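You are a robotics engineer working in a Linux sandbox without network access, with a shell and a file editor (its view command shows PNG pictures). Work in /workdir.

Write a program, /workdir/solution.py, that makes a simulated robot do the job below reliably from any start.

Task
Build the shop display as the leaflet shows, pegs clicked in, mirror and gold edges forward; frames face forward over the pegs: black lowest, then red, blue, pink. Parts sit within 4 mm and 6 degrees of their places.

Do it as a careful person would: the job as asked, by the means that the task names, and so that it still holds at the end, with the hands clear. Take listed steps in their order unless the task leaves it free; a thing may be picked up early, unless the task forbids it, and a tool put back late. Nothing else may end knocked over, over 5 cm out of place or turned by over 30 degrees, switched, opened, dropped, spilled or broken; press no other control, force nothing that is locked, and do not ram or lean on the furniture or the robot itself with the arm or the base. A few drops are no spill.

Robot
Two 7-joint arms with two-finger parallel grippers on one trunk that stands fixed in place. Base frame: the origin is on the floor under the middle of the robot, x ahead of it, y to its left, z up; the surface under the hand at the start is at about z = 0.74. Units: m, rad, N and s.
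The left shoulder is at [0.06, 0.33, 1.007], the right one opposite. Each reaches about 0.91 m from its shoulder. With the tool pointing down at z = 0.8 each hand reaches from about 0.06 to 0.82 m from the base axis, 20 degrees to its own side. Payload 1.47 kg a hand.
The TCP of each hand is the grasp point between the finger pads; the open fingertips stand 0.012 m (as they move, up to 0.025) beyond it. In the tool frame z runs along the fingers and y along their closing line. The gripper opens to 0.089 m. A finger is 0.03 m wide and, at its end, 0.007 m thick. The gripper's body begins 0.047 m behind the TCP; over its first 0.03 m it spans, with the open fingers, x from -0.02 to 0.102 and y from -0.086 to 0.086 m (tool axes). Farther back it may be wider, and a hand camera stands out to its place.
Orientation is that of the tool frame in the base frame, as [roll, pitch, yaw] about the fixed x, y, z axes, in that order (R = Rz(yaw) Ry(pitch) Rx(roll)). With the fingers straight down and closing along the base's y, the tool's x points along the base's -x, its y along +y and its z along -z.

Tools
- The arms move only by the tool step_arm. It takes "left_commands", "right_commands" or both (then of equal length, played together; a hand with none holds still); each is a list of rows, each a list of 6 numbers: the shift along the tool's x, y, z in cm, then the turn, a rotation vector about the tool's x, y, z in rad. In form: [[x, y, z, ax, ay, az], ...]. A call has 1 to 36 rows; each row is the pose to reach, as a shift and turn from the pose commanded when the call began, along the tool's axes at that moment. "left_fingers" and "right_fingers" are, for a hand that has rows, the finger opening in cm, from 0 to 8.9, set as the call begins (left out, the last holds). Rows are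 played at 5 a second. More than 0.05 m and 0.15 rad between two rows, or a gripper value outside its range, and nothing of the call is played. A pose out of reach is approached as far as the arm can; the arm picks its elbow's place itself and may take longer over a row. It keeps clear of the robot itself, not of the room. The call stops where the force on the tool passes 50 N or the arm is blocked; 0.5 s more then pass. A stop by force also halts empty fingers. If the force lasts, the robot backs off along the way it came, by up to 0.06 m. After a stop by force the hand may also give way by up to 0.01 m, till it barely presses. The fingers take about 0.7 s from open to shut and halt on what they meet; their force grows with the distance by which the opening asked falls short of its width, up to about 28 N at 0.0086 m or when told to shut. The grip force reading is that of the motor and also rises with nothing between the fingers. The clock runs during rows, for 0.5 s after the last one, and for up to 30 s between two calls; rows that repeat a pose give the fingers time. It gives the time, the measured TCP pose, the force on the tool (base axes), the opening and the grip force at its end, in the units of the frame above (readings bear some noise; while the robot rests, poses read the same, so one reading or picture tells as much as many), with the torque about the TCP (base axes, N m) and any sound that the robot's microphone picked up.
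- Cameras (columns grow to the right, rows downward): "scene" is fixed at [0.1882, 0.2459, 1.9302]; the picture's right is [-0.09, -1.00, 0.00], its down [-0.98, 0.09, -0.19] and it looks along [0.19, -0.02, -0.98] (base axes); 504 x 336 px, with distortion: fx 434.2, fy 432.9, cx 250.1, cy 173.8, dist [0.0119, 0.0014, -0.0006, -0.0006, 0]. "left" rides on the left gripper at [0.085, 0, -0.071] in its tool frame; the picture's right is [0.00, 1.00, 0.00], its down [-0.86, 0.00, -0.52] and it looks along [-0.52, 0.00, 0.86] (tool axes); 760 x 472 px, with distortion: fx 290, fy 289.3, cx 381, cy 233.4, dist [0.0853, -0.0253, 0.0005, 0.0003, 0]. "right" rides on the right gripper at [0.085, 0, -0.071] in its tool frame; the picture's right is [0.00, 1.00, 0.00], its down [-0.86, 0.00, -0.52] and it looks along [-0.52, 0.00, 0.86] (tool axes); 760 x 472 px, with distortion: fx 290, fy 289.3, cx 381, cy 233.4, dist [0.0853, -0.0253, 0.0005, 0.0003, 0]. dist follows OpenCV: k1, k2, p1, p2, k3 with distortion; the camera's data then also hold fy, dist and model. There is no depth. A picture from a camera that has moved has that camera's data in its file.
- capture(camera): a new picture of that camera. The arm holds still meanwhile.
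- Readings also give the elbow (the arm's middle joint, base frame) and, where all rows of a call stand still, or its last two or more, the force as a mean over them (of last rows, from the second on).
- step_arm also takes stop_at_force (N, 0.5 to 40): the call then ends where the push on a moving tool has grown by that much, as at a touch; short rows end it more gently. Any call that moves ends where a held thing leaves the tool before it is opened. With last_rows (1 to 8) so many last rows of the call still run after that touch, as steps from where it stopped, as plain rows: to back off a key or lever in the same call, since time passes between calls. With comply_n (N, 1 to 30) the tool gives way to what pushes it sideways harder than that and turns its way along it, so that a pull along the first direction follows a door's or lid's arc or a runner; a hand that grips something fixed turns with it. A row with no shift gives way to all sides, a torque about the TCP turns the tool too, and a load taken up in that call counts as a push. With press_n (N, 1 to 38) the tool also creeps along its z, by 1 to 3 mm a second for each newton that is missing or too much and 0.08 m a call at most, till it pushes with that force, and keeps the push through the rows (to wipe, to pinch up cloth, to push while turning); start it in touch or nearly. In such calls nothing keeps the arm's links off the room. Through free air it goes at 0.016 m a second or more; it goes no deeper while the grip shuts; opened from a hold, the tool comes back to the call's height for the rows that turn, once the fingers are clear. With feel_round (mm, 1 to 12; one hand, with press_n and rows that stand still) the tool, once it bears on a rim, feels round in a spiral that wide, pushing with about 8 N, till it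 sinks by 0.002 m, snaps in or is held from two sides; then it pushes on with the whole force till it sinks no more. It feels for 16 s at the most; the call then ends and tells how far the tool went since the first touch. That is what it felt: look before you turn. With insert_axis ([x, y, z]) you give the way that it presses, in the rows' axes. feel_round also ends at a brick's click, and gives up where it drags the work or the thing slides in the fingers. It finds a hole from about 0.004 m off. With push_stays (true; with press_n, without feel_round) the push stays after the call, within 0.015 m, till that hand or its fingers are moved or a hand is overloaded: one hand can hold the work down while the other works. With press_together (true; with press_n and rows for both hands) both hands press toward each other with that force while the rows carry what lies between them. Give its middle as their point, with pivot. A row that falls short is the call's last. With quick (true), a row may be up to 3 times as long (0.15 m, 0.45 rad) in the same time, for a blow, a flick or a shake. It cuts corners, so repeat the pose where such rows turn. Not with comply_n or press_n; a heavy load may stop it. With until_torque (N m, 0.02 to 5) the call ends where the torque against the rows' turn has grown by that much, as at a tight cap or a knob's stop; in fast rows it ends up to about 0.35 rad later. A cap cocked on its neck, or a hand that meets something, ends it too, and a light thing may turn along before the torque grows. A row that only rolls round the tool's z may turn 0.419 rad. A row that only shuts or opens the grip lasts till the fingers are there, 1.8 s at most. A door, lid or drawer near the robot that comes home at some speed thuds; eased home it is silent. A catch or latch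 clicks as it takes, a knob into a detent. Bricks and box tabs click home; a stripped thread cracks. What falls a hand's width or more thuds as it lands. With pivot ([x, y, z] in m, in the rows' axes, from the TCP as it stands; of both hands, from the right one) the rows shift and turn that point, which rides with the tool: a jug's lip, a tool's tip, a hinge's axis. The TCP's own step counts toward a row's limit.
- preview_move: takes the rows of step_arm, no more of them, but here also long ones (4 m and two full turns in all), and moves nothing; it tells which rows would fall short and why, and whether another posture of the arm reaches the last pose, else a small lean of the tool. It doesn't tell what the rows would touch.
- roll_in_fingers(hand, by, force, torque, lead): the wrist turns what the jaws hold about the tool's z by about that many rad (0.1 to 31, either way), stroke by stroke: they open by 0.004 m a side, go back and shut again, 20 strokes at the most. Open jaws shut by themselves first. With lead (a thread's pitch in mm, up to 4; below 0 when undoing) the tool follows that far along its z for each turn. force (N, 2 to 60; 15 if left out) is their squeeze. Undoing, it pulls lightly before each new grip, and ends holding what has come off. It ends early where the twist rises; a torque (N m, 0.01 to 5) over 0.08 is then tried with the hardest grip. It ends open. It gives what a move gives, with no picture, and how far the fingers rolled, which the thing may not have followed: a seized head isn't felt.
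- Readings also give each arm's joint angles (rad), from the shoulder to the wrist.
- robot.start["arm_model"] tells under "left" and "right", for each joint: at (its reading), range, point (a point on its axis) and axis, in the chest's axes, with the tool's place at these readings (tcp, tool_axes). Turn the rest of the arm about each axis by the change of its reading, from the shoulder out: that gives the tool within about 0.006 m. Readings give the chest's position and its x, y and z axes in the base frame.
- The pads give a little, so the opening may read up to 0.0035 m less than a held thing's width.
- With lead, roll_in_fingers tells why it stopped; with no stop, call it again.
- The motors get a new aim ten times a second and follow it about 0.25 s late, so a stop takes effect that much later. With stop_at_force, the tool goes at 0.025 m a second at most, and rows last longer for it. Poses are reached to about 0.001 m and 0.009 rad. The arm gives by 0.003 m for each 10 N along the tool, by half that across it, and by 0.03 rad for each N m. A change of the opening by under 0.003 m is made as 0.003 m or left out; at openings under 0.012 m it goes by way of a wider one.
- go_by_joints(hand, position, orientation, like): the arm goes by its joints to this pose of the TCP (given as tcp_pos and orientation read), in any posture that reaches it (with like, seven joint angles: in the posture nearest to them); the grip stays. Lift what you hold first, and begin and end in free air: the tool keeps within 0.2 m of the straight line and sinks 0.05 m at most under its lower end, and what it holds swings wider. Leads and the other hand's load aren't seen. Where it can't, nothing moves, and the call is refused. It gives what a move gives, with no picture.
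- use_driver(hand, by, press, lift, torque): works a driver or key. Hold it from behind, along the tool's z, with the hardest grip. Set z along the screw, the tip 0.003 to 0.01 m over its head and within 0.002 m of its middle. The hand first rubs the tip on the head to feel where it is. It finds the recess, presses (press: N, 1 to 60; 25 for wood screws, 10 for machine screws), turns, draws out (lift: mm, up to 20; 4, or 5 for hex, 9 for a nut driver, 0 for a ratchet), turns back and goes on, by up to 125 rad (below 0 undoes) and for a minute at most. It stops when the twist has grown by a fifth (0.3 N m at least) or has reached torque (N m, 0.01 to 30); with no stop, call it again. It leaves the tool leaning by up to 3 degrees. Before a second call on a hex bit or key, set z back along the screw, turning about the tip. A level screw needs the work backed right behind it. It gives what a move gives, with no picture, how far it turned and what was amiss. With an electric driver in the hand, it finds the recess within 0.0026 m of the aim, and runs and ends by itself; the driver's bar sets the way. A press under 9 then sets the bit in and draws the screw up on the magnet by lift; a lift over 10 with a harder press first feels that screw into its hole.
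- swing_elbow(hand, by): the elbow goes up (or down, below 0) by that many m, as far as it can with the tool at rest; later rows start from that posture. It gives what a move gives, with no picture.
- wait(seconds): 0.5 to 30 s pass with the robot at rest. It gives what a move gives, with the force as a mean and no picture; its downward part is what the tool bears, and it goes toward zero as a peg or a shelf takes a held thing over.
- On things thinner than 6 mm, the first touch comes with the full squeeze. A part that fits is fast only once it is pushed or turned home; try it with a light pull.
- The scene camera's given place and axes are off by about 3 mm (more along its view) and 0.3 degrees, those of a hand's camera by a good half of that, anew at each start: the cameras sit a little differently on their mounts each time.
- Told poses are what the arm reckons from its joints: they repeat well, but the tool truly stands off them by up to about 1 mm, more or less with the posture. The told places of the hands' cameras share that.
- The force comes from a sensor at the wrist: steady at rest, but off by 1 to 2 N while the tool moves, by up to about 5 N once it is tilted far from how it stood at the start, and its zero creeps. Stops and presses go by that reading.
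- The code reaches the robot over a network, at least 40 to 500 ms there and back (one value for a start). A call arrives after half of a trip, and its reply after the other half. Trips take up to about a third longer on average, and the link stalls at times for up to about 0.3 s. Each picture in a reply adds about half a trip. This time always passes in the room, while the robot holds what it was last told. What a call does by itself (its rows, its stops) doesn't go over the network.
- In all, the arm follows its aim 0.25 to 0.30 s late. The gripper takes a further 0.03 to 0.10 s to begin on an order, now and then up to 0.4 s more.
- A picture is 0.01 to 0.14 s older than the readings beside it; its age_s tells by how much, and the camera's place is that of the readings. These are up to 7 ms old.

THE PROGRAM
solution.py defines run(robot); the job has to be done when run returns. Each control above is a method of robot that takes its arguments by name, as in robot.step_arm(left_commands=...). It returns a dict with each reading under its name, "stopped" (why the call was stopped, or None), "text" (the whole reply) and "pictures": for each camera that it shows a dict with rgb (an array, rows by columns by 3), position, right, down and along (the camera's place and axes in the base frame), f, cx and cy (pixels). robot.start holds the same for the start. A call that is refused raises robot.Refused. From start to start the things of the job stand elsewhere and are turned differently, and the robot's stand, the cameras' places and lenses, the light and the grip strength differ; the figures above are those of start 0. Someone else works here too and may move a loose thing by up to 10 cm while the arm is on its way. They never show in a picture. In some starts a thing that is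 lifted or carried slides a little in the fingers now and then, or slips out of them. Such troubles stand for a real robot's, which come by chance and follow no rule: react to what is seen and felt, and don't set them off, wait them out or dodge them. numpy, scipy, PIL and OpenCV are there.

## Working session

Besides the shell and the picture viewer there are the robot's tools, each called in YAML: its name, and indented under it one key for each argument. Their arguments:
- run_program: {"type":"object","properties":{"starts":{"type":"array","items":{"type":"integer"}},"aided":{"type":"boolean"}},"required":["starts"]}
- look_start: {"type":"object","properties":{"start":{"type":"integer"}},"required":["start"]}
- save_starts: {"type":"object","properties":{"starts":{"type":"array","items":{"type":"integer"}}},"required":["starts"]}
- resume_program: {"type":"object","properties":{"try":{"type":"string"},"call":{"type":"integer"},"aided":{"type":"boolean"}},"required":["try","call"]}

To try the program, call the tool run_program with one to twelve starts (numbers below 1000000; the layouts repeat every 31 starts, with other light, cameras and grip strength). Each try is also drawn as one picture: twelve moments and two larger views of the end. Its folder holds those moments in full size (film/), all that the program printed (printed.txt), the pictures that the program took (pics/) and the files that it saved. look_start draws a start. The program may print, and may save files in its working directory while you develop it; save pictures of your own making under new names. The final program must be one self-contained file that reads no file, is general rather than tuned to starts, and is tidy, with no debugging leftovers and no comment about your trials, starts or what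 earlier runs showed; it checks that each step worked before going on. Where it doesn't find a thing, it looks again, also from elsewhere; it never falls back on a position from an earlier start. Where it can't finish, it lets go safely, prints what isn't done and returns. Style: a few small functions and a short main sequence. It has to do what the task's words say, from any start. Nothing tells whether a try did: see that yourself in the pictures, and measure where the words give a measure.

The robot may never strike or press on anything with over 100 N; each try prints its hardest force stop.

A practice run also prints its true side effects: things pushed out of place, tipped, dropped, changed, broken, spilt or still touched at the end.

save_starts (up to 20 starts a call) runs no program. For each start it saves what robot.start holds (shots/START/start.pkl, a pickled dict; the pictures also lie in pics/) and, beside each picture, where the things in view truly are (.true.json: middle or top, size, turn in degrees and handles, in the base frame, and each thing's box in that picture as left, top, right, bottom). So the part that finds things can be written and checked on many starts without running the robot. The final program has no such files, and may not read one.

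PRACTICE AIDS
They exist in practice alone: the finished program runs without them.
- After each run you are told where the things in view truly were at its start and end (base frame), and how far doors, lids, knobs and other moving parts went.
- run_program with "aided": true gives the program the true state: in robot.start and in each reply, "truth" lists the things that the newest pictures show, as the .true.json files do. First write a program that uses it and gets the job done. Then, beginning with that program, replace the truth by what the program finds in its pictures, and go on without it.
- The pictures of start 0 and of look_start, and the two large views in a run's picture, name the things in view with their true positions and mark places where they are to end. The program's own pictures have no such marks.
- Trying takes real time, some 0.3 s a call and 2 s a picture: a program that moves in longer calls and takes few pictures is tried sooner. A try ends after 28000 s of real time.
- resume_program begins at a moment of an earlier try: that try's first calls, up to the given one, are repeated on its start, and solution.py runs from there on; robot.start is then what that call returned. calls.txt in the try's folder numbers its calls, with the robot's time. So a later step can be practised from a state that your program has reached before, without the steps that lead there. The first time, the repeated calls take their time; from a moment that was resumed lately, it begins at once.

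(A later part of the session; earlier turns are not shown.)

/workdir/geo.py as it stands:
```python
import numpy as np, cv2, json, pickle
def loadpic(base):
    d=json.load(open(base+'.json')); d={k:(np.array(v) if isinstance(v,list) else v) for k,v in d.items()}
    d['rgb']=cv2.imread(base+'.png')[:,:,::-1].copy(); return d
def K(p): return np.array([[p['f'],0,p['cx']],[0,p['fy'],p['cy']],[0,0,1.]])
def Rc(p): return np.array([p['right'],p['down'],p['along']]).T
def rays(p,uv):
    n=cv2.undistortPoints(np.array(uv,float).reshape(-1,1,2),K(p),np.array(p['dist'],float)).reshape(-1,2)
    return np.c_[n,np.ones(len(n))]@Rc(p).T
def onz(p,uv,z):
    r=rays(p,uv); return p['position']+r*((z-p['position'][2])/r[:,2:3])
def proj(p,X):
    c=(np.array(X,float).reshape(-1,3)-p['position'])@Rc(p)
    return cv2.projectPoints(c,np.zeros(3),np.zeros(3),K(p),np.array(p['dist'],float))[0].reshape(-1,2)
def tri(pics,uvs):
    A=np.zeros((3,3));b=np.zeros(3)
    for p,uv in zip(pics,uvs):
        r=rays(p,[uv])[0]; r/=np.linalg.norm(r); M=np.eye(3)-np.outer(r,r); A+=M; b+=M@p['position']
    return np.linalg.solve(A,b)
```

```bash
cd /workdir; cat src/b_vision.py; cat dv.py; cat /tmp/s.py
```

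```text
# ---------------------------------------------------------------- seeing

ANY = (-9, -9, 369, 369)
PAINTS = {  # Ranges of hue (degrees), saturation and brightness: from, wholly from, wholly to, to.
    'table': [((125, 140, 158, 167), (0.15, 0.27, 0.6, 0.7), (0.15, 0.25, 2, 2))],
    'teal': [((161, 170, 190, 198), (0.2, 0.33, 2, 2), (0.06, 0.14, 2, 2)),
             ((152, 160, 190, 198), (0.56, 0.68, 2, 2), (0.06, 0.14, 2, 2))],
    'navy': [((180, 200, 242, 255), (0.1, 0.2, 2, 2), (0.02, 0.08, 0.68, 0.8))],
    'blue': [((175, 212, 245, 258), (0.28, 0.45, 2, 2), (0.12, 0.22, 2, 2))],
    'red': [((-16, -8, 12, 26), (0.25, 0.52, 2, 2), (0.15, 0.28, 2, 2))],
    'pink': [((-40, -25, 8, 25), (0.06, 0.17, 0.42, 0.55), (0.36, 0.52, 2, 2))],
    'gold': [((36, 42, 65, 95), (0.28, 0.45, 2, 2), (0.14, 0.26, 2, 2))],
    'wood': [((18, 25, 41, 48), (0.2, 0.3, 0.8, 2), (0.12, 0.3, 2, 2))],
    'card': [((18, 25, 48, 58), (0.3, 0.42, 2, 2), (0.12, 0.3, 2, 2))],
    'purple': [((250, 265, 300, 315), (0.25, 0.4, 2, 2), (0.06, 0.14, 2, 2))],
    'white': [(ANY, (-1, -1, 0.17, 0.27), (0.5, 0.72, 2, 2))],
    'grey': [(ANY, (-1, -1, 0.16, 0.28), (-1, -1, 0.7, 0.85))],
    'black': [(ANY, (-1, -1, 0.42, 0.62), (-1, -1, 0.17, 0.42))],
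    'shade': [(ANY, (-1, -1, 2, 2), (-1, -1, 0.35, 0.7))],
    'glass': [(ANY, (-1, -1, 2, 2), (-1, -1, 0.5, 0.7))]}


class View:
    """A picture freed of its distortion, with the pose of its camera and the robot's boxes at that time."""

    def __init__(self, picture, camera, robot_boxes, gain):
        self.camera, self.robot_boxes, self.gain, self.known = camera, robot_boxes, gain, {}
        self.focal, self.middle = np.array([picture['f'], picture['fy']]), np.array([picture['cx'], picture['cy']]) - 0.5
        self.lens = np.r_[np.c_[np.diag(self.focal), self.middle], [Z]]
        whole = np.dstack([picture['rgb'], np.full(picture['rgb'].shape[:2], 255)]).astype(np.uint8)
        flat = cv2.undistort(whole, self.lens, np.array(picture['dist'], float))
        self.rgb, self.valid = cv2.GaussianBlur(flat[..., :3], (0, 0), 0.5), (flat[..., 3] == 255).astype(np.uint8)
        self.hsv = cv2.cvtColor(self.rgb, cv2.COLOR_RGB2HSV_FULL)

    def project(self, points):
        local = (points - self.camera[:3, 3]) @ self.camera[:3, :3]
        return local[..., :2] / np.maximum(local[..., 2:], 0.005) * self.focal + self.middle, local[..., 2]

    def rays(self, pixels):
        return np.c_[(pixels - self.middle) / self.focal, np.ones(len(pixels))] @ self.camera[:3, :3].T

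    def likeness(self, paint):
        """How much each pixel looks like this paint, from 0 to 255."""
        if paint not in self.known:
            level, ramp, layers = np.arange(256) / 256, (0, 255, 255, 0), []
            for hue, saturation, brightness in PAINTS[paint]:
                table = np.dstack([np.interp((level * 360 - hue[0]) % 360 + hue[0] + 1e-6, hue, ramp),
                                   np.interp(level, saturation, ramp), np.interp(level * self.gain, brightness, ramp)])
                h, s, v = cv2.split(cv2.LUT(self.hsv, table.astype(np.uint8)))
                layers.append(np.minimum(np.minimum(h, s), v))
            self.known[paint] = np.max(layers, 0) * self.valid
        return self.known[paint]

    def cover(self, boxes):
        mask = np.zeros_like(self.valid)
        for pixels, depth in zip(*self.project(corners(boxes))):
            if depth.max() > 0.005:
                cv2.fillConvexPoly(mask, cv2.convexHull(np.rint(pixels).astype(np.int32)), 1)
        return grown(mask, 2)

    def evidence(self, paints, others):
        """Likeness to each paint, without the pixels that other things account for."""
        told = self.cover(self.robot_boxes) * 255
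        for paint in set(others['paint']):
            told = np.maximum(told, self.cover(others[others['paint'] == paint]) * self.likeness(paint))
        return np.array([cv2.subtract(self.likeness(paint), grown(told, 1)) for paint in paints])


def grown(image, pixels):
    return cv2.dilate(image, np.ones((2 * pixels + 1,) * 2, np.uint8))


def sample(image, pixels):
    return cv2.remap(image, pixels.astype('f4'), None, cv2.INTER_LINEAR) if len(pixels) else np.zeros(pixels.shape[:2])


@dataclass
class Play:
    """How far a thing may be off: within a plane (shift, turn) and out of it (lift, tilt)."""
    shift: float
    turn: float
    lift: float = 1 * MM
    tilt: float = 0.004
    normal: np.ndarray = field(default_factory=Z.copy)

    def spread(self):
        along, zero = np.outer(self.normal, self.normal), np.zeros((3, 3))
        across = np.eye(3) - along
        return np.block([[self.shift * across + self.lift * along, zero], [zero, self.turn * along + self.tilt * across]])


def nudged(poses, pivot, steps):
    centre = place(poses, pivot)
    return pose(centre + steps[..., :3], steps[..., 3:]) @ pose(-centre) @ poses


class Search:
    """Finds poses that put a shape's paints inside its edges, and not outside them."""

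    def __init__(self, shape, views, others):
        edges = shape.edges[shape.edges['paint'] != 'glass'][:200]
        paints, self.paint = np.unique(edges['paint'], return_inverse=True)
        self.shape, self.views = shape, views
        self.points = np.stack([edges['at'] + edges['in'], edges['at'] + edges['out'] * max(2.5 * MM, shape.size / 40)], 1)
        self.sharp = [view.evidence(paints, others) for view in views]
        self.soft = [np.array([cv2.blur(layer, (5, 5)) for layer in layers]) for layers in self.sharp]

    def score(self, poses, images, count):
        points = self.points[:count].reshape(-1, 3)
        points, total = np.c_[points, np.ones(len(points))].T.astype('f4'), 0
        weights = np.tile(np.float32([1, -0.7]), points.shape[1] // 2)
        for view, layers in zip(self.views, images):
            rows = (view.lens @ inverse(view.camera)[:3] @ poses).astype('f4').swapaxes(0, 1)
            u, v, depth = rows @ points
            depth = np.maximum(depth, 0.005)
            v = np.clip(v / depth, 0, layers.shape[1] - 1) + np.repeat(self.paint[:count], 2).astype('f4') * layers.shape[1]
            total = total + cv2.remap(np.concatenate(layers), u / depth, v, cv2.INTER_NEAREST) @ weights
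        return total

    def guesses(self, resting, inside):
        """Poses like the resting ones, turned anyhow, with a point of the shape on a pixel of its paint."""
        main, count = np.bincount(self.paint).argmax(), 24000 // len(self.views)
        found = [resting[:1]]
        for view, layers in zip(self.views, self.sharp):
            pixels = np.argwhere(layers[main] > 100)[:, ::-1]
            if len(pixels):
                poses = pose(turn=np.outer(RANDOM.uniform(0, 2 * math.pi, count), Z)) @ RANDOM.choice(resting, count)
                own = place(poses, RANDOM.choice(self.points[self.paint == main, :1], count))[:, 0]
                rays, eye = view.rays(RANDOM.choice(pixels, count)), view.camera[:3, 3]
                poses[:, :3, 3] += eye + rays * ((own[:, 2] - eye[2]) / np.minimum(rays[:, 2], -0.01))[:, None] - own
                found.append(poses[inside(place(poses, self.shape.centre))])
        return np.concatenate(found)

    def distinct(self, poses, scores, count):
        """The best poses, leaving out those that are nearly the same as a better one."""
        marks, left, picked = place(poses, self.points[:12, 0]), np.argsort(-scores), []
        while len(left) and len(picked) < count:
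            picked.append(left[0])
            left = left[length(marks[left] - marks[left[0]]).max(1) > max(5 * MM, self.shape.size / 25)]
        return poses[picked]

    def climb(self, poses, play, keep):
        """The best poses reached from these by ever smaller random steps, best first."""
        poses = poses[np.argsort(-self.score(poses, self.soft, 24))[:2500]]
        poses = self.distinct(poses, self.score(poses, self.soft, 80), keep)
        for stage in range(10):
            steps = RANDOM.normal(size=(len(poses), 24 + 4 * stage, 6)) @ play.spread() * 0.72 ** stage
            steps *= RANDOM.random(steps.shape[:2])[..., None] * (np.arange(steps.shape[1]) > 0)[:, None]
            tries = nudged(poses[:, None], self.shape.centre, steps)
            scores = self.score(tries.reshape(-1, 4, 4), self.soft if stage < 6 else self.sharp, 80 + 13 * stage)
            scores = scores.reshape(len(poses), -1)
            poses = self.distinct(tries[np.arange(len(poses)), scores.argmax(1)], scores.max(1), max(3, len(poses) * 0.72))
        return poses


class Outline:
    """The edges of a shape that show in a view, and what lies on their two sides."""

    def __init__(self, view, shape, where, others):
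        edges = shape.edges[:800]
        pixels, depth = view.project(place(where, edges['at']))
        along, out = (view.project(place(where, edges['at'] + 1e-4 * edges[way]))[0] - pixels for way in ('along', 'out'))
        normals = unit(along[:, ::-1] * (1, -1))
        normals *= np.where((normals * out).sum(1) < 0, -1, 1)[:, None]
        keep = (depth > 0.03) & (length(along) * depth > 0.006)
        keep &= sample(view.valid, pixels[:, None] + normals[:, None] * [[-4], [4]]).min(1) > 0
        others = joined([others, view.robot_boxes])
        spots = view.project(corners(others))[0]
        near = (spots.max(1) > pixels.min(0) - 2).all(1) & (spots.min(1) < pixels.max(0) + 2).all(1)
        boxes, eye = joined([moved(shape.boxes, where), others[near]]), view.camera[:3, 3]
        keep[keep] = cast(eye, view.rays(pixels[keep]), boxes)[0] > depth[keep] - 0.8 * MM
        pixels, normals, depth = pixels[keep], normals[keep], depth[keep]
        paint, own, upness, hidden = [], [], [], False
        for side in (-1.2, 1.2):
            far, which, normal = cast(eye, view.rays(pixels + side * normals), boxes)
            paint.append(np.where(np.isinf(far), 'table', boxes['paint'][which]))
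            own.append(np.isfinite(far) & (which < len(shape.boxes)))
            upness.append(np.where(np.isinf(far), 1, normal[:, 2]))
            hidden = hidden | (~own[-1] & (far < depth - 2 * MM))
        same, step = paint[0] == paint[1], upness[0] - upness[1]
        shows = own[0] & ~hidden & (~same | (np.abs(step) > 0.6))
        self.view, self.at, self.normals = view, edges['at'][keep][shows], normals[shows]
        self.inner, self.outer = paint[0][shows], np.where(own[1], paint[1], '')[shows]
        self.crease = (same * np.sign(step))[shows, None]

    def measure(self, where, reach):
        """For each edge point: the pixel where the edge is seen, and how clearly."""
        view, offsets = self.view, np.arange(-2 * reach - 3, 2 * reach + 4) / 2
        pixels = view.project(place(where, self.at))[0]
        lines = pixels[:, None] + self.normals[:, None] * offsets[:, None]
        colours = sample(view.rgb, lines).astype(float)
        slope = length(colours[:, 4:-2] - colours[:, 2:-4])
        darkens = np.sign(colours[:, :-6].sum(2) - colours[:, 6:].sum(2))
        fits = np.zeros_like(slope)
        for paint in set(self.inner) | set(self.outer) - {''}:
            like = sample(view.likeness(paint), lines) / 255
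            before, after = like[:, :-6], like[:, 6:]
            inner = np.where(self.crease, (darkens == self.crease) * np.minimum(before, after) * 0.6, before - after)
            fits = np.maximum(fits, (self.inner == paint)[:, None] * inner)
            fits = np.maximum(fits, (self.outer == paint)[:, None] * (self.crease == 0) * (after - before))
        offsets = offsets[3:-3]
        best = (np.sqrt(slope) * fits * np.exp(-(offsets / reach) ** 2)).argmax(1)
        centre, each = offsets[best], np.arange(len(best))
        for _ in range(3):
            weights = slope ** 2 * np.exp(-(offsets - centre[:, None]) ** 2 / 1.5) + 1e-9
            centre = weights @ offsets / weights.sum(1)
        clear = np.minimum(1, 2.5 * fits[each, best]) * np.clip(slope[each, best] / 6 - 0.5, 0, 1)
        return pixels + self.normals * centre[:, None], clear

    def errors(self, where, seen, pivot):
        """How far the seen edges are from the shape's, and how that changes with a small step of the shape."""
        view, points = self.view, place(where, self.at)
        pixels, depth = view.project(points)
        by_shift = np.c_[self.normals * view.focal, -(self.normals * (pixels - view.middle)).sum(1)] / depth[:, None]
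        by_shift = by_shift @ view.camera[:3, :3].T
        return ((seen - pixels) * self.normals).sum(1), np.c_[by_shift, np.cross(points - place(where, pivot), by_shift)]


@dataclass
class Fit:
    pose: np.ndarray
    matched: float = 0.0
    expected: int = 0

    @property
    def share(self):
        return self.matched / (self.expected + 4)


def fit(shape, views, others, start, play, guess=None, pivot=None):
    """Lays the shape's edges on those in the views, keeping within the play about the guess."""
    where, guess = start, start if guess is None else guess
    pivot, stiffness = shape.centre if pivot is None else pivot, inverse(play.spread() @ play.spread())
    for stage, reach in enumerate((7, 4, 3, 3)):
        if stage % 2 == 0:
            outlines = [o for o in (Outline(view, shape, where, others) for view in views) if len(o.at) > 3]
        if not outlines:
            return Fit(start)
        seen, clear = zip(*(o.measure(where, reach) for o in outlines))
        clear = np.concatenate(clear)
        for scale in np.geomspace(reach * 0.7, reach * 0.3, 4):
            errors, slopes = map(np.concatenate, zip(*(o.errors(where, s, pivot) for o, s in zip(outlines, seen))))
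            weights = clear / (1 + (errors / scale) ** 2) ** 2
            weights *= 6 * min(1, 60 / (weights.sum() + 1e-9))
            off = np.r_[place(where, pivot) - place(guess, pivot), turn_of(where @ inverse(guess))]
            step = np.linalg.solve(slopes.T * weights @ slopes + stiffness, slopes.T @ (weights * errors) - stiffness @ off)
            where = nudged(where, pivot, step)
    return Fit(where, (clear * np.exp(-(errors / 1.5) ** 2)).sum(), len(clear))


def calibrated(mount, views, opening):
    """The camera's true pose on its hand, from where the open fingers show in views taken in the tool frame."""
    shape, play = Shape(fingers(opening)), Play(1.8 * MM, 0.002, 1.8 * MM, 0.002)
    found = Fit(np.eye(4))
    for _ in range(2):
        found = fit(shape, views, gripper(opening)[4:8], found.pose, play, np.eye(4), mount[:3, 3])
    return inverse(found.pose) @ mount if found.share > 0.5 else mount


def best_fit(shape, views, others, starts, play):
    return max((fit(shape, views, others, start, play) for start in starts), key=lambda found: found.share * found.matched)


def find(shape, views, others, resting, play, inside):
    """Looks for a shape all over the bench."""
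    search = Search(shape, views, others)
    poses = search.climb(search.guesses(resting, inside), replace(play, shift=shape.size / 4, turn=0.6), 48)
    turned = poses[0] @ turn_about(shape.centre, math.pi * (X if shape is PEG else Z))
    return best_fit(shape, views, others, [*poses[:3], turned], play)


def bench_outline(views):
    """The corners of the green top, from where the views show it."""
    xs, ys = np.meshgrid(np.arange(0.1, 1.2, 0.005), np.arange(-0.7, 1.1, 0.005))
    cells = np.dstack([xs, ys, np.full_like(xs, TABLE)])
    green = np.sum([sample(view.likeness('table'), view.project(cells)[0]) > 128 for view in views], 0) > 0
    pieces = cv2.connectedComponents(cv2.erode(green.astype(np.uint8), np.ones((3, 3), np.uint8)))[1]
    largest = np.bincount(pieces[pieces > 0]).argmax()
    return cv2.convexHull(cells[pieces == largest][:, :2].astype('f4'))[:, 0]


def within(outline, points):
    """How far the points lie inside a convex outline."""
    inward = unit((np.roll(outline, -1, 0) - outline)[:, ::-1] * (-1, 1))
    return (points[..., :2] @ inward.T - (outline * inward).sum(1)).min(-1)
# dev helpers: load the source parts as one module, truth poses, overlays
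import glob, numpy as np, cv2, math, types, sys
def load(upto='z'):
    m = types.ModuleType('sol'); sys.modules['sol'] = m
    for f in sorted(glob.glob('/workdir/src/*.py')):
        if f.split('/')[-1][0] <= upto: exec(compile(open(f).read(), f, 'exec'), m.__dict__)
    return m
def true_pose(S, t):
    n = t['name']; yaw = math.radians(t['yaw']); c = np.array(t['centre'], float)
    for key, shape, off in (('plinth', S.PLINTH, 0), ('side', S.PANEL, -math.pi / 2), ('shelf', S.SHELF, 0), ('mirror', S.MIRROR, 0), ('header', S.HEADER, 0), ('plate', S.PLATE, 0)):
        if key in n:
            T = S.pose(turn=[0, 0, yaw + off]); T[:3, 3] = c - T[:3, :3] @ shape.centre
            T[2, 3] = t['foot_top_z'][0]
            return key, shape, T
    if 'frame' in n: return 'frame', S.FRAMES['blue'], S.pose([c[0], c[1], t['foot_top_z'][0]], [0, 0, yaw])
    if 'peg' in n:
        T = S.pose(turn=[0, 0, yaw]) @ S.pose(turn=[0, math.radians(t['tilt']), 0]); T[:3, 3] = c + [0, 0, 0.0005] - T[:3, :3] @ S.PEG.centre
        return 'peg', S.PEG, T
def green_level(pics):
    c = np.concatenate([p['rgb'][::4, ::4].reshape(-1, 3) for p in pics]).astype(float)
    m = (c[:, 1] > 1.35 * c[:, 0]) & (c[:, 1] > 1.05 * c[:, 2]) & (c[:, 1] > 60)
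    return np.percentile(c[m, 1], 75)
def cam_pose(S, p): return S.pose_of(p['right'], p['down'], p['along'], p['position'])
def overlay(S, v, items, others=None, sc=2, reach=3):
    im = cv2.resize(v.rgb[:, :, ::-1].copy(), None, fx=sc, fy=sc, interpolation=cv2.INTER_CUBIC)
    pt = lambda u: tuple(np.round(((u + 0.5) * sc - 0.5) * 16).astype(int))
    for shape, T in items:
        o = S.Outline(v, shape, T, S.joined([]) if others is None else others)
        if len(o.at) < 1: continue
        seen, clear = o.measure(T, reach); px = v.project(S.place(T, o.at))[0]
        for a, b, c in zip(px, seen, clear):
            cv2.circle(im, pt(a), 16, (0, 255, 255) if c > 0.3 else (0, 0, 255), -1, cv2.LINE_AA, 4)
            if c > 0.3: cv2.line(im, pt(a), pt(b), (255, 0, 255), 1, cv2.LINE_AA, 4)
    return im[::-1, ::-1].copy()
def survey_views(S, s, which=slice(2, None)):
    import pickle; from data import survey
    st = pickle.load(open(f'/workdir/shots/{s}/start.pkl', 'rb')); P = survey(s); cal = {}
    for c in ('left', 'right'):
        T = S.pose(st[c + '_tcp_pos'], S.Rotation.from_euler('xyz', st[c + '_orientation']).as_rotvec())
        m = S.inverse(T) @ cam_pose(S, st['pictures'][c]); pics = [p for k, p in P[2:] if k == c]; g = (160 / green_level(pics)) ** 0.8
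        cal[c] = m, S.calibrated(m, [S.View(p, m, S.joined([]), g) for p in pics[:3]], 0.0888), g
    def view(c, p, w=0.0888):
        m, mm, g = cal[c]; tool = cam_pose(S, p) @ S.inverse(m)
        v = S.View(p, tool @ mm, S.moved(S.gripper(w)[:-1], tool), g); v.tool = tool; return v
    return [view(c, p) for c, p in P[which]], view
import sys; sys.path.insert(0,'/workdir')
from dv import *; from truth import things; import time,pickle
S=load('b'); np.set_printoptions(precision=1,suppress=True,linewidth=170); cv2.setNumThreads(1)
mm=lambda *a: S.pose(np.array(a)*0.001)
groups={'leaflet':[(S.LEAFLET,mm(0,0,0))],'plinth':[(S.PLINTH,mm(0,0,0))],
 'side':[(S.PANEL,mm(-24,0,4)),(S.PANEL,mm(24,0,4)),(S.PANEL_RACK,mm(0,0,0))],
 'shelf':[(S.SHELF,mm(0,78*k-117,12)) for k in range(4)]+[(S.RAILS,mm(0,0,0))],
 'mirror':[(S.MIRROR,mm(0,0,4)),(S.PLATE,mm(0,-72,6)),(S.MIRROR_RACK,mm(0,0,0))],
 'header':[(S.HEADER,mm(0,0,0))],'dish':[(S.DISH,mm(0,0,0))],'carton':[(S.CARTON,mm(0,0,0))]}
for k,f in S.FRAMES.items(): groups[k]=[(f,mm(0,0,0))]
for k in range(4): groups[f'peg{k}']=[(S.PEG,mm(0,0,0))]
shapes={k:g[0][0] if len(g)==1 else S.Shape(*[S.moved(s.boxes,T) for s,T in g]) for k,g in groups.items()}
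ground=S.pose([0,0,0.74])
for s in map(int,sys.argv[1:]):
    V,_=survey_views(S,s); TT=[true_pose(S,t) for t in things(s)]; bench=S.bench_outline(V); others=S.joined([]); res={"bench":bench}; line=f'{s:2d}'; t0=time.time()
    for k,sh in shapes.items():
        rest=np.array([ground]); play=S.Play(0.01,0.1,0.0015,0.004)
        if 'peg' in k: rest=np.array([ground@S.pose([0,0,0.0065],[0,np.pi/2,0])]*3+[ground@mm(0,0,12)]); play=S.Play(0.004,0.3,0.001,0.01)
        if k=='header': rest=np.array([ground,ground@mm(0,0,6)])
        f=S.find(sh,V,others,rest,play,lambda p:S.within(bench,p)>-0.01); res[k]=(f.pose,f.share,f.matched)
        others=S.joined([others,S.moved(sh.boxes,f.pose)])
        key='frame' if k in S.FRAMES else k.rstrip('0123'); T=f.pose@groups[k][0][1]; c=groups[k][0][0].centre
        C=[t for kk,_,t in TT if kk==key]; e=''
        if C:
            t=min(C,key=lambda t:np.linalg.norm(S.place(t,c)-S.place(T,c))); d=np.linalg.norm(S.place(t,c)-S.place(T,c))*1000
            a=np.degrees(np.arccos(np.clip(t[:3,2]@T[:3,2],-1,1))) if key=='peg' else np.degrees(np.linalg.norm(S.turn_of(T@S.inverse(t))))
            e=f' {d:.0f}/{a:.0f}' if (d>4 or a>(15 if key=='peg' else 3)) and not(key=='peg' and d>25) else ''
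        line+=f' | {k[:4]} {f.share*100:.0f}{e}'
    print(line,f'{time.time()-t0:.0f}s',flush=True)
    pickle.dump(res,open(f'/tmp/sv{s}.pkl','wb'))
```

```bash
cd /workdir; cat dev/lib1.py; cat dev/kin.py
```

```text
import numpy as np, cv2, math, os, pickle
from scipy.spatial.transform import Rotation as Rot

DOWN = np.diag([-1.0, 1.0, -1.0])
CAM_AT = np.array([0.085, 0, -0.071])
def rz(a): return Rot.from_euler('z', a).as_matrix()
def ry(a): return Rot.from_euler('y', a).as_matrix()
def rx(a): return Rot.from_euler('x', a).as_matrix()

class Arm:
    def __init__(self, bot, side):
        self.bot, self.side = bot, side
        self.sync()
    def sync(self): self.ap, self.aR = self.p, self.R
    @property
    def p(self): return np.array(self.bot.last[self.side + '_tcp_pos'])
    @property
    def R(self): return Rot.from_euler('xyz', self.bot.last[self.side + '_orientation']).as_matrix()
    @property
    def force(self): return np.array(self.bot.last[self.side + '_force'])
    @property
    def width(self): return self.bot.last[self.side + '_gripper_width']
    @property
    def q(self): return np.array(self.bot.last[self.side + '_joint angles'])
    def rows(self, p, R, step=0.04, turn=0.13):
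        d = self.aR.T @ (np.array(p) - self.ap); w = Rot.from_matrix(self.aR.T @ R).as_rotvec()
        n = max(1, math.ceil(max(np.linalg.norm(d) / step, np.linalg.norm(w) / turn)))
        return [list(map(float, np.r_[d * 100, w] * k / n)) for k in range(1, n + 1)]
    def step(self, rows, fingers=None, **kw):
        kw[self.side + '_commands'] = rows
        if fingers is not None: kw[self.side + '_fingers'] = fingers * 100
        r = self.bot.call('step_arm', **kw)
        if r['stopped'] or 'press_n' in kw or 'out of reach' in r['text']: self.sync()
        else: self.ap, self.aR = self.ap + self.aR @ np.array(rows[-1][:3]) / 100, self.aR @ Rot.from_rotvec(rows[-1][3:]).as_matrix()
        return r
    def move(self, p, R=None, fingers=None, step=0.04, turn=0.13, **kw):
        R = self.aR if R is None else R
        while True:
            rows = self.rows(p, R, step, turn)
            r = self.step(rows[:36], fingers, **kw)
            if len(rows) <= 36 or r['stopped']: return r
    def grip(self, w, n=4):
        return self.step([[0.0] * 6] * n, w)
    def look(self):
        return self.bot.robot.capture(camera=self.side)['pictures'][self.side]

class Bot:
    def __init__(self, robot):
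        self.robot, self.last = robot, robot.start
        self.left, self.right = Arm(self, 'left'), Arm(self, 'right')
    def call(self, name, **kw):
        r = getattr(self.robot, name)(**kw)
        self.last = {**self.last, **r}
        return r

def cam_pose(target, dist, tilt, yaw=0.0):
    """tool pose whose camera looks at target; tilt = angle of view from the vertical"""
    R = rz(yaw) @ ry(-(tilt - 0.5455)) @ DOWN
    along = R @ np.array([-0.519, 0, 0.855])
    return np.array(target) - dist * along - R @ CAM_AT, R
def skew(a):
    return np.array([[0, -a[2], a[1]], [a[2], 0, -a[0]], [-a[1], a[0], 0]])

class Chain:
    def __init__(self, start, side):
        m = start['arm_model'][side]
        chest = np.array(start['chest position'])
        self.at, self.axis = np.array(m['at']), np.array(m['axis'])
        self.axis /= np.linalg.norm(self.axis, axis=1)[:, None]
        self.point = np.array(m['point']) + chest
        self.tcp, self.tool = np.array(m['tcp']) + chest, Rot.from_matrix(np.array(m['tool_axes']).T).as_matrix()
        self.low, self.high = np.array(m['range']).T
    def forward(self, q):
        n = len(q)
        R, t = np.tile(np.eye(3), (n, 1, 1)), np.zeros((n, 3))
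        points, axes = np.empty((n, 7, 3)), np.empty((n, 7, 3))
        for j in range(7):
            points[:, j], axes[:, j] = R @ self.point[j] + t, R @ self.axis[j]
            a, K = (q[:, j] - self.at[j])[:, None, None], skew(self.axis[j])
            R = R @ (np.eye(3) + np.sin(a) * K + (1 - np.cos(a)) * (K @ K))
            t = points[:, j] - R @ self.point[j]
        return R @ self.tcp + t, R @ self.tool, points, axes
    def solve(self, p, R, q, rounds=40):
        """Joint angles for each pose, from the guesses q; elbow kept up, joints kept off their ends."""
        q = np.array(q, float)
        rest = np.array([1.1, -0.3, -0.7, 2.0, 0, 1.3, 0]); pull = np.array([0, 1, 0.5, 0, 0.3, 0, 0])
        for k in range(rounds):
            t, M, points, axes = self.forward(q)
            e = np.c_[p - t, 0.3 * Rot.from_matrix(R @ M.transpose(0, 2, 1)).as_rotvec()]
            J = np.concatenate([np.cross(axes, t[:, None] - points), 0.3 * axes], 2).transpose(0, 2, 1)
            inv = J.transpose(0, 2, 1) @ np.linalg.inv(J @ J.transpose(0, 2, 1) + 2e-4 * np.eye(6))
            drift = 0.15 * pull * (rest - q) * (k < rounds - 10)
            dq = (inv @ (e - (J @ drift[..., None])[..., 0])[..., None])[..., 0] + drift
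            q += dq / np.maximum(1, np.abs(dq).max(1, keepdims=True) / 0.4)
            q[:, :6] = np.clip(q[:, :6], self.low[:6] + 0.1, self.high[:6] - 0.1)
        q[:, 6] = (q[:, 6] + np.pi) % (2 * np.pi) - np.pi
        return q, np.linalg.norm(e, axis=1)

Q0 = np.array([1.1, -0.3, -0.7, 2.0, 0, 1.3, -2.5])
def frame(z, y):
    z = np.array(z, float); z /= np.linalg.norm(z); y = np.array(y, float); y -= z * (y @ z); y /= np.linalg.norm(y)
    return np.array([np.cross(y, z), y, z]).T
def jump(A, p, R):
    c = Chain(A.bot.robot.start, A.side)
    q, e = c.solve(np.array([p], float), np.array([R]), [Q0])
    t0 = A.bot.last['clock']
    r = A.bot.call('go_by_joints', hand=A.side, position=list(map(float, p)), orientation=list(map(float, Rot.from_matrix(R).as_euler('xyz'))), like=list(map(float, q[0])))
    print('jump', A.side, np.round(q[0], 2), np.round(e, 4), '->', A.q, A.p, round(r['clock'] - t0, 1), notes(r))
    return r
def notes(r):
    return [l for l in r['text'].split('\n') if not l.startswith(('left_', 'right_', 'chest', 'clock', 'left joints', 'right joints'))]
```

```bash
cd /workdir; cat dev/t6.py; cat data.py truth.py mont.py
```

```text
LOG = open('log.txt', 'w')
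def log(*a): print(*a, file=LOG, flush=True)
np.set_printoptions(precision=4, suppress=True, linewidth=160)
def tipz(w):
    s = (w / 2 - 0.009) / 0.055
    return -0.03 + 0.055 * math.sqrt(1 - s * s)
def jump(A, p, R):
    c = Chain(A.bot.robot.start, A.side)
    q, e = c.solve(np.array([p], float), np.array([R]), [Q0])
    r = A.bot.call('go_by_joints', hand=A.side, position=list(map(float, p)), orientation=list(map(float, Rot.from_matrix(R).as_euler('xyz'))), like=list(map(float, q[0])))
    A.ap, A.aR = np.array(p, float), R
    log('jump', A.p - p, A.side, np.round(q[0], 2), e, notes(r))
def mv(A, p, R=None, tag='', **kw):
    r = A.move(p, R, **kw)
    log(tag, A.side, f"t={r['clock']:.1f}", 'err', np.round((A.p - p) * 1000, 1), 'rot', np.round(Rot.from_matrix(A.R @ (A.aR if R is None else R).T).as_rotvec() * 1000), 'F', A.force, 'w', A.width, [n[:90] for n in notes(r)])
    return r
def grip(A, w, n=3):
    r = A.grip(w, n); log('grip', A.side, w, A.width, r[A.side + '_gripper_force'], A.force, notes(r))
def look(A, name=None):
    r = A.bot.call('capture', camera=A.side)
    log('look', A.side, A.p, [(t['centre'], t['yaw'], t['tilt']) for t in r['truth'] if name and name in t['name']])
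    return r
def find(b, name): return [t for t in b.T if name in t['name']]
def axes(t):
    a = math.radians(t['yaw']); return np.array(t['centre']), np.array([math.cos(a), math.sin(a), 0]), np.array([-math.sin(a), math.cos(a), 0])
UP = np.array([0, 0, 1.0])
def tool(z, y, cam):
    R = frame(z, y)
    return R if R[:, 0] @ cam > 0 else R @ rz(math.pi)
def both(b, pl, pr):
    Rl, Rr = rz(0.2) @ DOWN, rz(-0.1) @ DOWN
    a, c = b.left.rows(pl, Rl), b.right.rows(pr, Rr)
    n = max(len(a), len(c)); a += [a[-1]] * (n - len(a)); c += [c[-1]] * (n - len(c))
    r = b.call('step_arm', left_commands=a, right_commands=c); log('survey', notes(r))
    b.left.sync(); b.right.sync()
def survey(b):
    for x, yl, yr in [(0.56, 0.2, -0.32), (0.56, 0.55, -0.02), (0.44, 0.68, 0.1), (0.44, 0.36, -0.17)]:
        both(b, [x, yl, 1.1], [x, yr, 1.1]); b.left.look(); b.right.look()
    both(b, [0.35, 0.5, 1.12], [0.35, -0.4, 1.12])
def over(A, p, R, fingers=None):
    s = np.array([0.06, 0.33 if A.side == 'left' else -0.33]); d = p[:2] - s
    jump(A, [*(s + d * min(1, 0.58 / np.linalg.norm(d))), 1.05], R)
def pick(A, tip, R, w, opening, name, back=0.05):
    p = tip - R[:, 2] * tipz(w)
    over(A, p, R); mv(A, p - R[:, 2] * (back + 0.06), R, fingers=opening); look(A, name)
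    mv(A, p - R[:, 2] * back, R); look(A, name); mv(A, p, R, 'at', step=0.015); grip(A, 0.0); look(A, name)
    return p

def feel(A, p, **kw):
    t = A.bot.last['clock']; r = A.step([[0.0] * 6] * 5, **kw); log('feel', kw, round(r['clock'] - t, 1), np.round((A.p - p) * 1000, 1), A.force, [n[:110] for n in notes(r)])
def settle(A, p, R):
    for k in range(3):
        e = p - A.p; mv(A, A.ap + e, Rot.from_matrix(R @ A.R.T).as_matrix() @ A.aR, 'fix'); log('   ->', np.round((A.p - p) * 1000, 1), np.round(Rot.from_matrix(A.R @ R.T).as_rotvec() * 1000))
def pressdrag(b, name, at, force, tilt, w, dist):
    A = b.left; t = max(find(b, name), key=lambda t: t['centre'][0]); c, a, n = axes(t); tip = c + n * at + UP * t['size'][2] / 2
    out = np.array([tip[0] - 0.06, tip[1] - 0.33, 0]); out /= np.linalg.norm(out)
    R = tool(out * math.sin(tilt) - UP * math.cos(tilt), np.cross(UP, out), -out)
    p = tip - R[:, 2] * tipz(w) + UP * 0.015 * math.sin(tilt) + out * 0.015 * math.cos(tilt) * (tilt > 0)
    over(A, p, R); mv(A, p + UP * 0.06, R, fingers=w); look(A, name); mv(A, p + UP * 0.006, R); mv(A, p - UP * 0.006, R, 'touch', step=0.002, stop_at_force=3); look(A, name)
    for f in force:
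        if tilt:
            q = A.ap * [1, 1, 0] + UP * (p[2] - f * 0.0002); mv(A, q, R, 'load'); mv(A, q - n * dist, R, 'drag', step=0.004)
        else:
            r = A.step(A.rows(A.ap - n * dist, R, 0.004), press_n=f); log('drag', f, A.p - p, A.force, notes(r))
        look(A, name)
    mv(A, A.p + UP * 0.06, R); look(A, name)
def hook(b, tilt, dist):
    A = b.left; c, a, n = axes(find(b, 'plinth')[0]); w = 0.07
    R = tool(n * math.sin(tilt) - UP * math.cos(tilt), a, -n); p = c + n * 0.145 + UP * 0.005 - R[:, 2] * tipz(w)
    over(A, p, R); mv(A, p + UP * 0.06 - n * 0.02, R, fingers=w); look(A, 'plinth'); mv(A, p, R, 'hook', step=0.02); look(A, 'plinth')
    for k in range(1, 5): mv(A, p - n * dist * k / 4, R, 'pull', step=0.006); look(A, 'plinth')
    mv(A, A.ap + UP * 0.06 + n * 0.005, R); look(A, 'plinth')
def frames(b, grasps):
    t = min(find(b, 'frame'), key=lambda t: abs(t['centre'][0] - 0.5) + abs(t['yaw'] + 90) * 0.002); A = b.right
    for u, v, tilt, h, w in grasps:
        c, a, n = axes(t); c = c + a * u + n * v; c[2] = 0.74 + h
        R = tool(-UP * math.cos(tilt) - a * math.sin(tilt), n, -a if not tilt else UP)
        log('GRASP', u, v, tilt, h, t['centre'], t['yaw'])
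        near = lambda r: min((x for x in r['truth'] if 'frame' in x['name']), key=lambda x: np.linalg.norm(np.array(x['centre']) - t['centre']))
        def see(tag):
            x = near(A.bot.call('capture', camera='right')); log(tag, np.round(R.T @ (np.array(x['centre']) - A.p) * 1000, 1), x['centre'], x['yaw'], x['tilt']); return x
        p = c - R[:, 2] * tipz(w)
        over(A, p, R); mv(A, p + UP * 0.08, R, fingers=w + 0.012); mv(A, p + UP * 0.03, R); mv(A, p, R, step=0.01); see('open'); grip(A, 0); see('shut')
        mv(A, p + UP * 0.06, R); see('up'); mv(A, p + UP * 0.001, R, step=0.015); grip(A, A.width + 0.012); see('let'); mv(A, p + UP * 0.07, R); t = see('end')
        mv(A, [*p[:2], 1.02], R)
def peg(b, how):
    L, A = b.left, b.right
    t = min(find(b, 'peg'), key=lambda t: t['centre'][1]); c, a, n = axes(t)
    R = tool(-UP, n, a); c[2] = 0.742
    p = pick(A, c - a * 0.0155, R, 0.013, 0.03, 'peg', 0.03); mv(A, [*p[:2], 1.05], R)
    m = np.array([0.42, 0.0, 1.05]); RR = tool([0, 1, -1], [1, 0, 0], UP); RL = tool([0, -1, -1], [1, 0, 0], -UP)
    jump(A, m - RR[:, 2] * (tipz(0.013) - 0.0045) - RR[:, 0] * 0.015, RR)
    jump(L, m - RL[:, 2] * 0.09, RL); mv(L, m - RL[:, 2] * 0.05, RL, fingers=0.025); look(L, 'peg')
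    mv(L, m - RL[:, 2] * (tipz(0.013) + 0.002), RL, 'take', step=0.008); grip(L, 0); grip(A, 0.03)
    mv(L, m - RL[:, 2] * 0.06, RL); look(L, 'peg')
    s = sorted(find(b, 'shelf'), key=lambda t: t['centre'][0])[1]; c, a, n = axes(s); h = c - n * 0.011; h[2] = 0.757
    R = rz(1.2) @ DOWN; over(L, h, R); mv(L, h + UP * 0.06, R); mv(L, h + UP * (tipz(0.013) + 0.018), R); look(L, 'peg')
    mv(L, h + UP * 0.025, R, 'down', step=0.002, stop_at_force=10); look(L, 'peg')
    if how == 0:
        for f in (15, 25, 38): feel(L, h, press_n=f); feel(L, h, press_n=f); look(L, 'peg')
    elif how == 1:
        feel(L, h, press_n=38, feel_round=2); look(L, 'peg')
    else:
        for k in range(7): mv(L, L.ap - UP * 0.002, R, 'push', step=0.001)
        look(L, 'peg'); mv(L, L.p.copy(), R)
    mv(L, L.p + UP * 0.002, R, 'pull', step=0.001); look(L, 'peg')
    grip(L, 0.025); mv(L, h + UP * 0.05, R); grip(L, 0); look(L, 'peg')
    for k in range(8): mv(L, h + UP * (0.040 - 0.002 * k), R, 'press', step=0.002)
    mv(L, h + UP * 0.07, R); look(L, 'peg')
    jump(L, *cam_pose(h, 0.17, 1.0, 0.5)); look(L, 'peg')
def insert(A, p, R, name, h, opening, mode, side=None):
    s = np.zeros(3) if side is None else side
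    over(A, p, R); mv(A, p + UP * (h + 0.07) + s, R); look(A, name); mv(A, p + UP * h + s, R, step=0.02)
    if side is not None: mv(A, p + UP * h, R, 'slide', step=0.002)
    settle(A, p + UP * h, R); look(A, name)
    if mode == 0: mv(A, p - UP * 0.004, R, 'insert', step=0.002, stop_at_force=20)
    elif mode == 1: mv(A, p - UP * 0.003, R, 'comply', step=0.002, comply_n=2)
    else: mv(A, p - UP * 0.004, R, 'insert', step=0.002, stop_at_force=5)
    look(A, name)
    if A.p[2] > p[2] + 0.002:
        feel(A, p, press_n=12, feel_round=3); look(A, name)
    grip(A, opening); mv(A, A.p + UP * 0.08, R); r = look(A, name); mv(A, p * [1, 1, 0] + UP * 1.06, R)
    return r
def build(b, mode, leaflet=False):
    L = b.left
    def where():
        mv(L, [0.5, 0.25, 1.08], rz(0.2) @ DOWN); return axes([t for t in look(L, 'plinth')['truth'] if 'plinth' in t['name']][0])
    c0, ay, ax = axes(find(b, 'plinth')[0])
    for t, s in zip(sorted(find(b, 'side'), key=lambda t: t['centre'][1]), (1, -1)):
        c, a, n = axes(t); R = tool(-UP, n, -a)
        p = pick(L, c + a * 0.018 + UP * 0.0, R, 0.005, 0.02, 'side'); mv(L, [*p[:2], 1.04], R)
        insert(L, c0 + ax * 0.028 + ay * s * 0.078 + UP * (p[2] - 0.75 + 0.004), tool(-UP, ay, -ax), 'side', 0.016, 0.02, mode); c0, ay, ax = where()
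    if leaflet:
        m, n = np.array([0.713, 0.323, 0.776]), np.array([0.873, 0.105, -0.476]); R = tool(n, np.cross(UP, n), -UP); up = -R[:, 0]
        mv(L, [0.55, 0.32, 1.05], R, fingers=0.089)
        for d, k in ((0.05, 0.07), (0.028, 0.075), (0.028, 0.062)): mv(L, m - n * d + up * k, R, step=0.02); look(L)
        mv(L, [0.55, 0.32, 1.05], R)
        return
    for k, t in enumerate(sorted(find(b, 'shelf'), key=lambda t: t['centre'][0])):
        c, a, n = axes(t); R = tool(-UP, n, a)
        p = pick(L, c - UP * 0.008, R, 0.048, 0.064, 'shelf', 0.03); mv(L, [*p[:2], 1.04], R)
        insert(L, c0 + ax * (-0.076 + 0.05 * k) + UP * (p[2] - 0.75 - 0.7545 + 0.7845 + 0.028 * k), tool(-UP, ax, ay), 'shelf', 0.008, 0.058, mode, -ax * 0.005)
    c0, ay, ax = where()
    c, a, n = axes(find(b, 'mirror')[0]); R = tool(-UP, n, a)
    p = pick(L, c + UP * 0.03, R, 0.004, 0.02, 'mirror'); mv(L, [*p[:2], 1.08], R)
    r = insert(L, c0 + ax * 0.11 + UP * (p[2] - 0.75 + 0.130), tool(-UP, ax, ay), 'mirror', 0.028, 0.02, mode)
    m = axes([t for t in r['truth'] if 'mirror' in t['name']][0])[0]
    h, a, n = axes(find(b, 'header')[0]); R = tool(-UP, n, a); z0 = h[2] - 0.02; h[2] -= 0.002
    p = pick(L, h, R, 0.012, 0.024, 'header'); mv(L, [*p[:2], 1.08], R)
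    insert(L, np.array([m[0], m[1], p[2] - z0 + m[2] + 0.044]), tool(-UP, ax, ay), 'header', 0.016, 0.024, mode)
    jump(L, *cam_pose(m - UP * 0.05, 0.3, 1.0)); look(L)
def run(robot):
    b = Bot(robot); b.T = robot.start['truth']; s = int(os.getcwd().split('start')[-1]) % 31
    survey(b); r = math.radians
    side = (0.040, 0.001, r(65), 0.028, 0.016); top = (0.0345, -0.003, 0, 0.041, 0.005); top2 = (-0.0345, -0.003, 0, 0.041, 0.005); deep = (0.045, 0.001, 0, 0.02, 0.016)
    {0: lambda: peg(b, 0), 5: lambda: peg(b, 1), 28: lambda: peg(b, 2),
     8: lambda: pressdrag(b, 'plinth', -0.04, (6, 12, 20), 0, 0.06, 0.02), 12: lambda: pressdrag(b, 'plinth', 0.0, (10, 25), 0, 0.089, 0.03), 13: lambda: hook(b, r(28), 0.08),
     16: lambda: pressdrag(b, 'shelf', 0, (5, 10), r(35), 0.04, 0.015), 20: lambda: pressdrag(b, 'shelf', 0, (5, 15), r(25), 0.04, 0.012),
     4: lambda: frames(b, [side, side, side]), 14: lambda: frames(b, [top, top2, top]), 18: lambda: frames(b, [deep, deep, (0.045, 0.001, r(75), 0.022, 0.016)]),
     19: lambda: frames(b, [(-0.04, 0.006, r(-65), 0.028, 0.028), (0.05, 0.001, r(55), 0.028, 0.016), side]),
     21: lambda: build(b, 0), 30: lambda: build(b, 1), 29: lambda: None, 6: lambda: build(b, 2, True)}.get(s, lambda: None)()
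import glob,re,numpy as np
from geo import loadpic
def survey_dir(s):
    for b in ('010','011','009'):
        d=f'runs/{b}_start{s}'
        if glob.glob(d): return d
def survey(s):
    f=sorted(glob.glob(survey_dir(s)+'/pics/*_[lr]*.png'))
    return [(x.split('_')[-1][:-4],loadpic(x[:-4])) for x in f[:10]]
import json,glob,numpy as np
def things(s):
    out=[]
    for c in ('scene','left','right'):
        for t in json.load(open(f'shots/{s}/pics/000_{c}.true.json'))['things']:
            t=dict(t); t.pop('box',None)
            if t not in out: out.append(t)
    return out
import sys,cv2,numpy as np
def mont(files,cols,out,scale=1.0,labels=None):
    ims=[cv2.imread(f) if isinstance(f,str) else f for f in files]
    if scale!=1: ims=[cv2.resize(i,None,fx=scale,fy=scale,interpolation=cv2.INTER_AREA if scale<1 else cv2.INTER_CUBIC) for i in ims]
    h=max(i.shape[0] for i in ims);w=max(i.shape[1] for i in ims)
    rows=(len(ims)+cols-1)//cols
    M=np.zeros((rows*h,cols*w,3),np.uint8)
    for k,i in enumerate(ims):
        i=i.copy()
        if labels: cv2.putText(i,str(labels[k]),(4,18),0,0.6,(0,255,255),2)
        M[k//cols*h:k//cols*h+i.shape[0],k%cols*w:k%cols*w+i.shape[1]]=i
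    cv2.imwrite(out,M)
```

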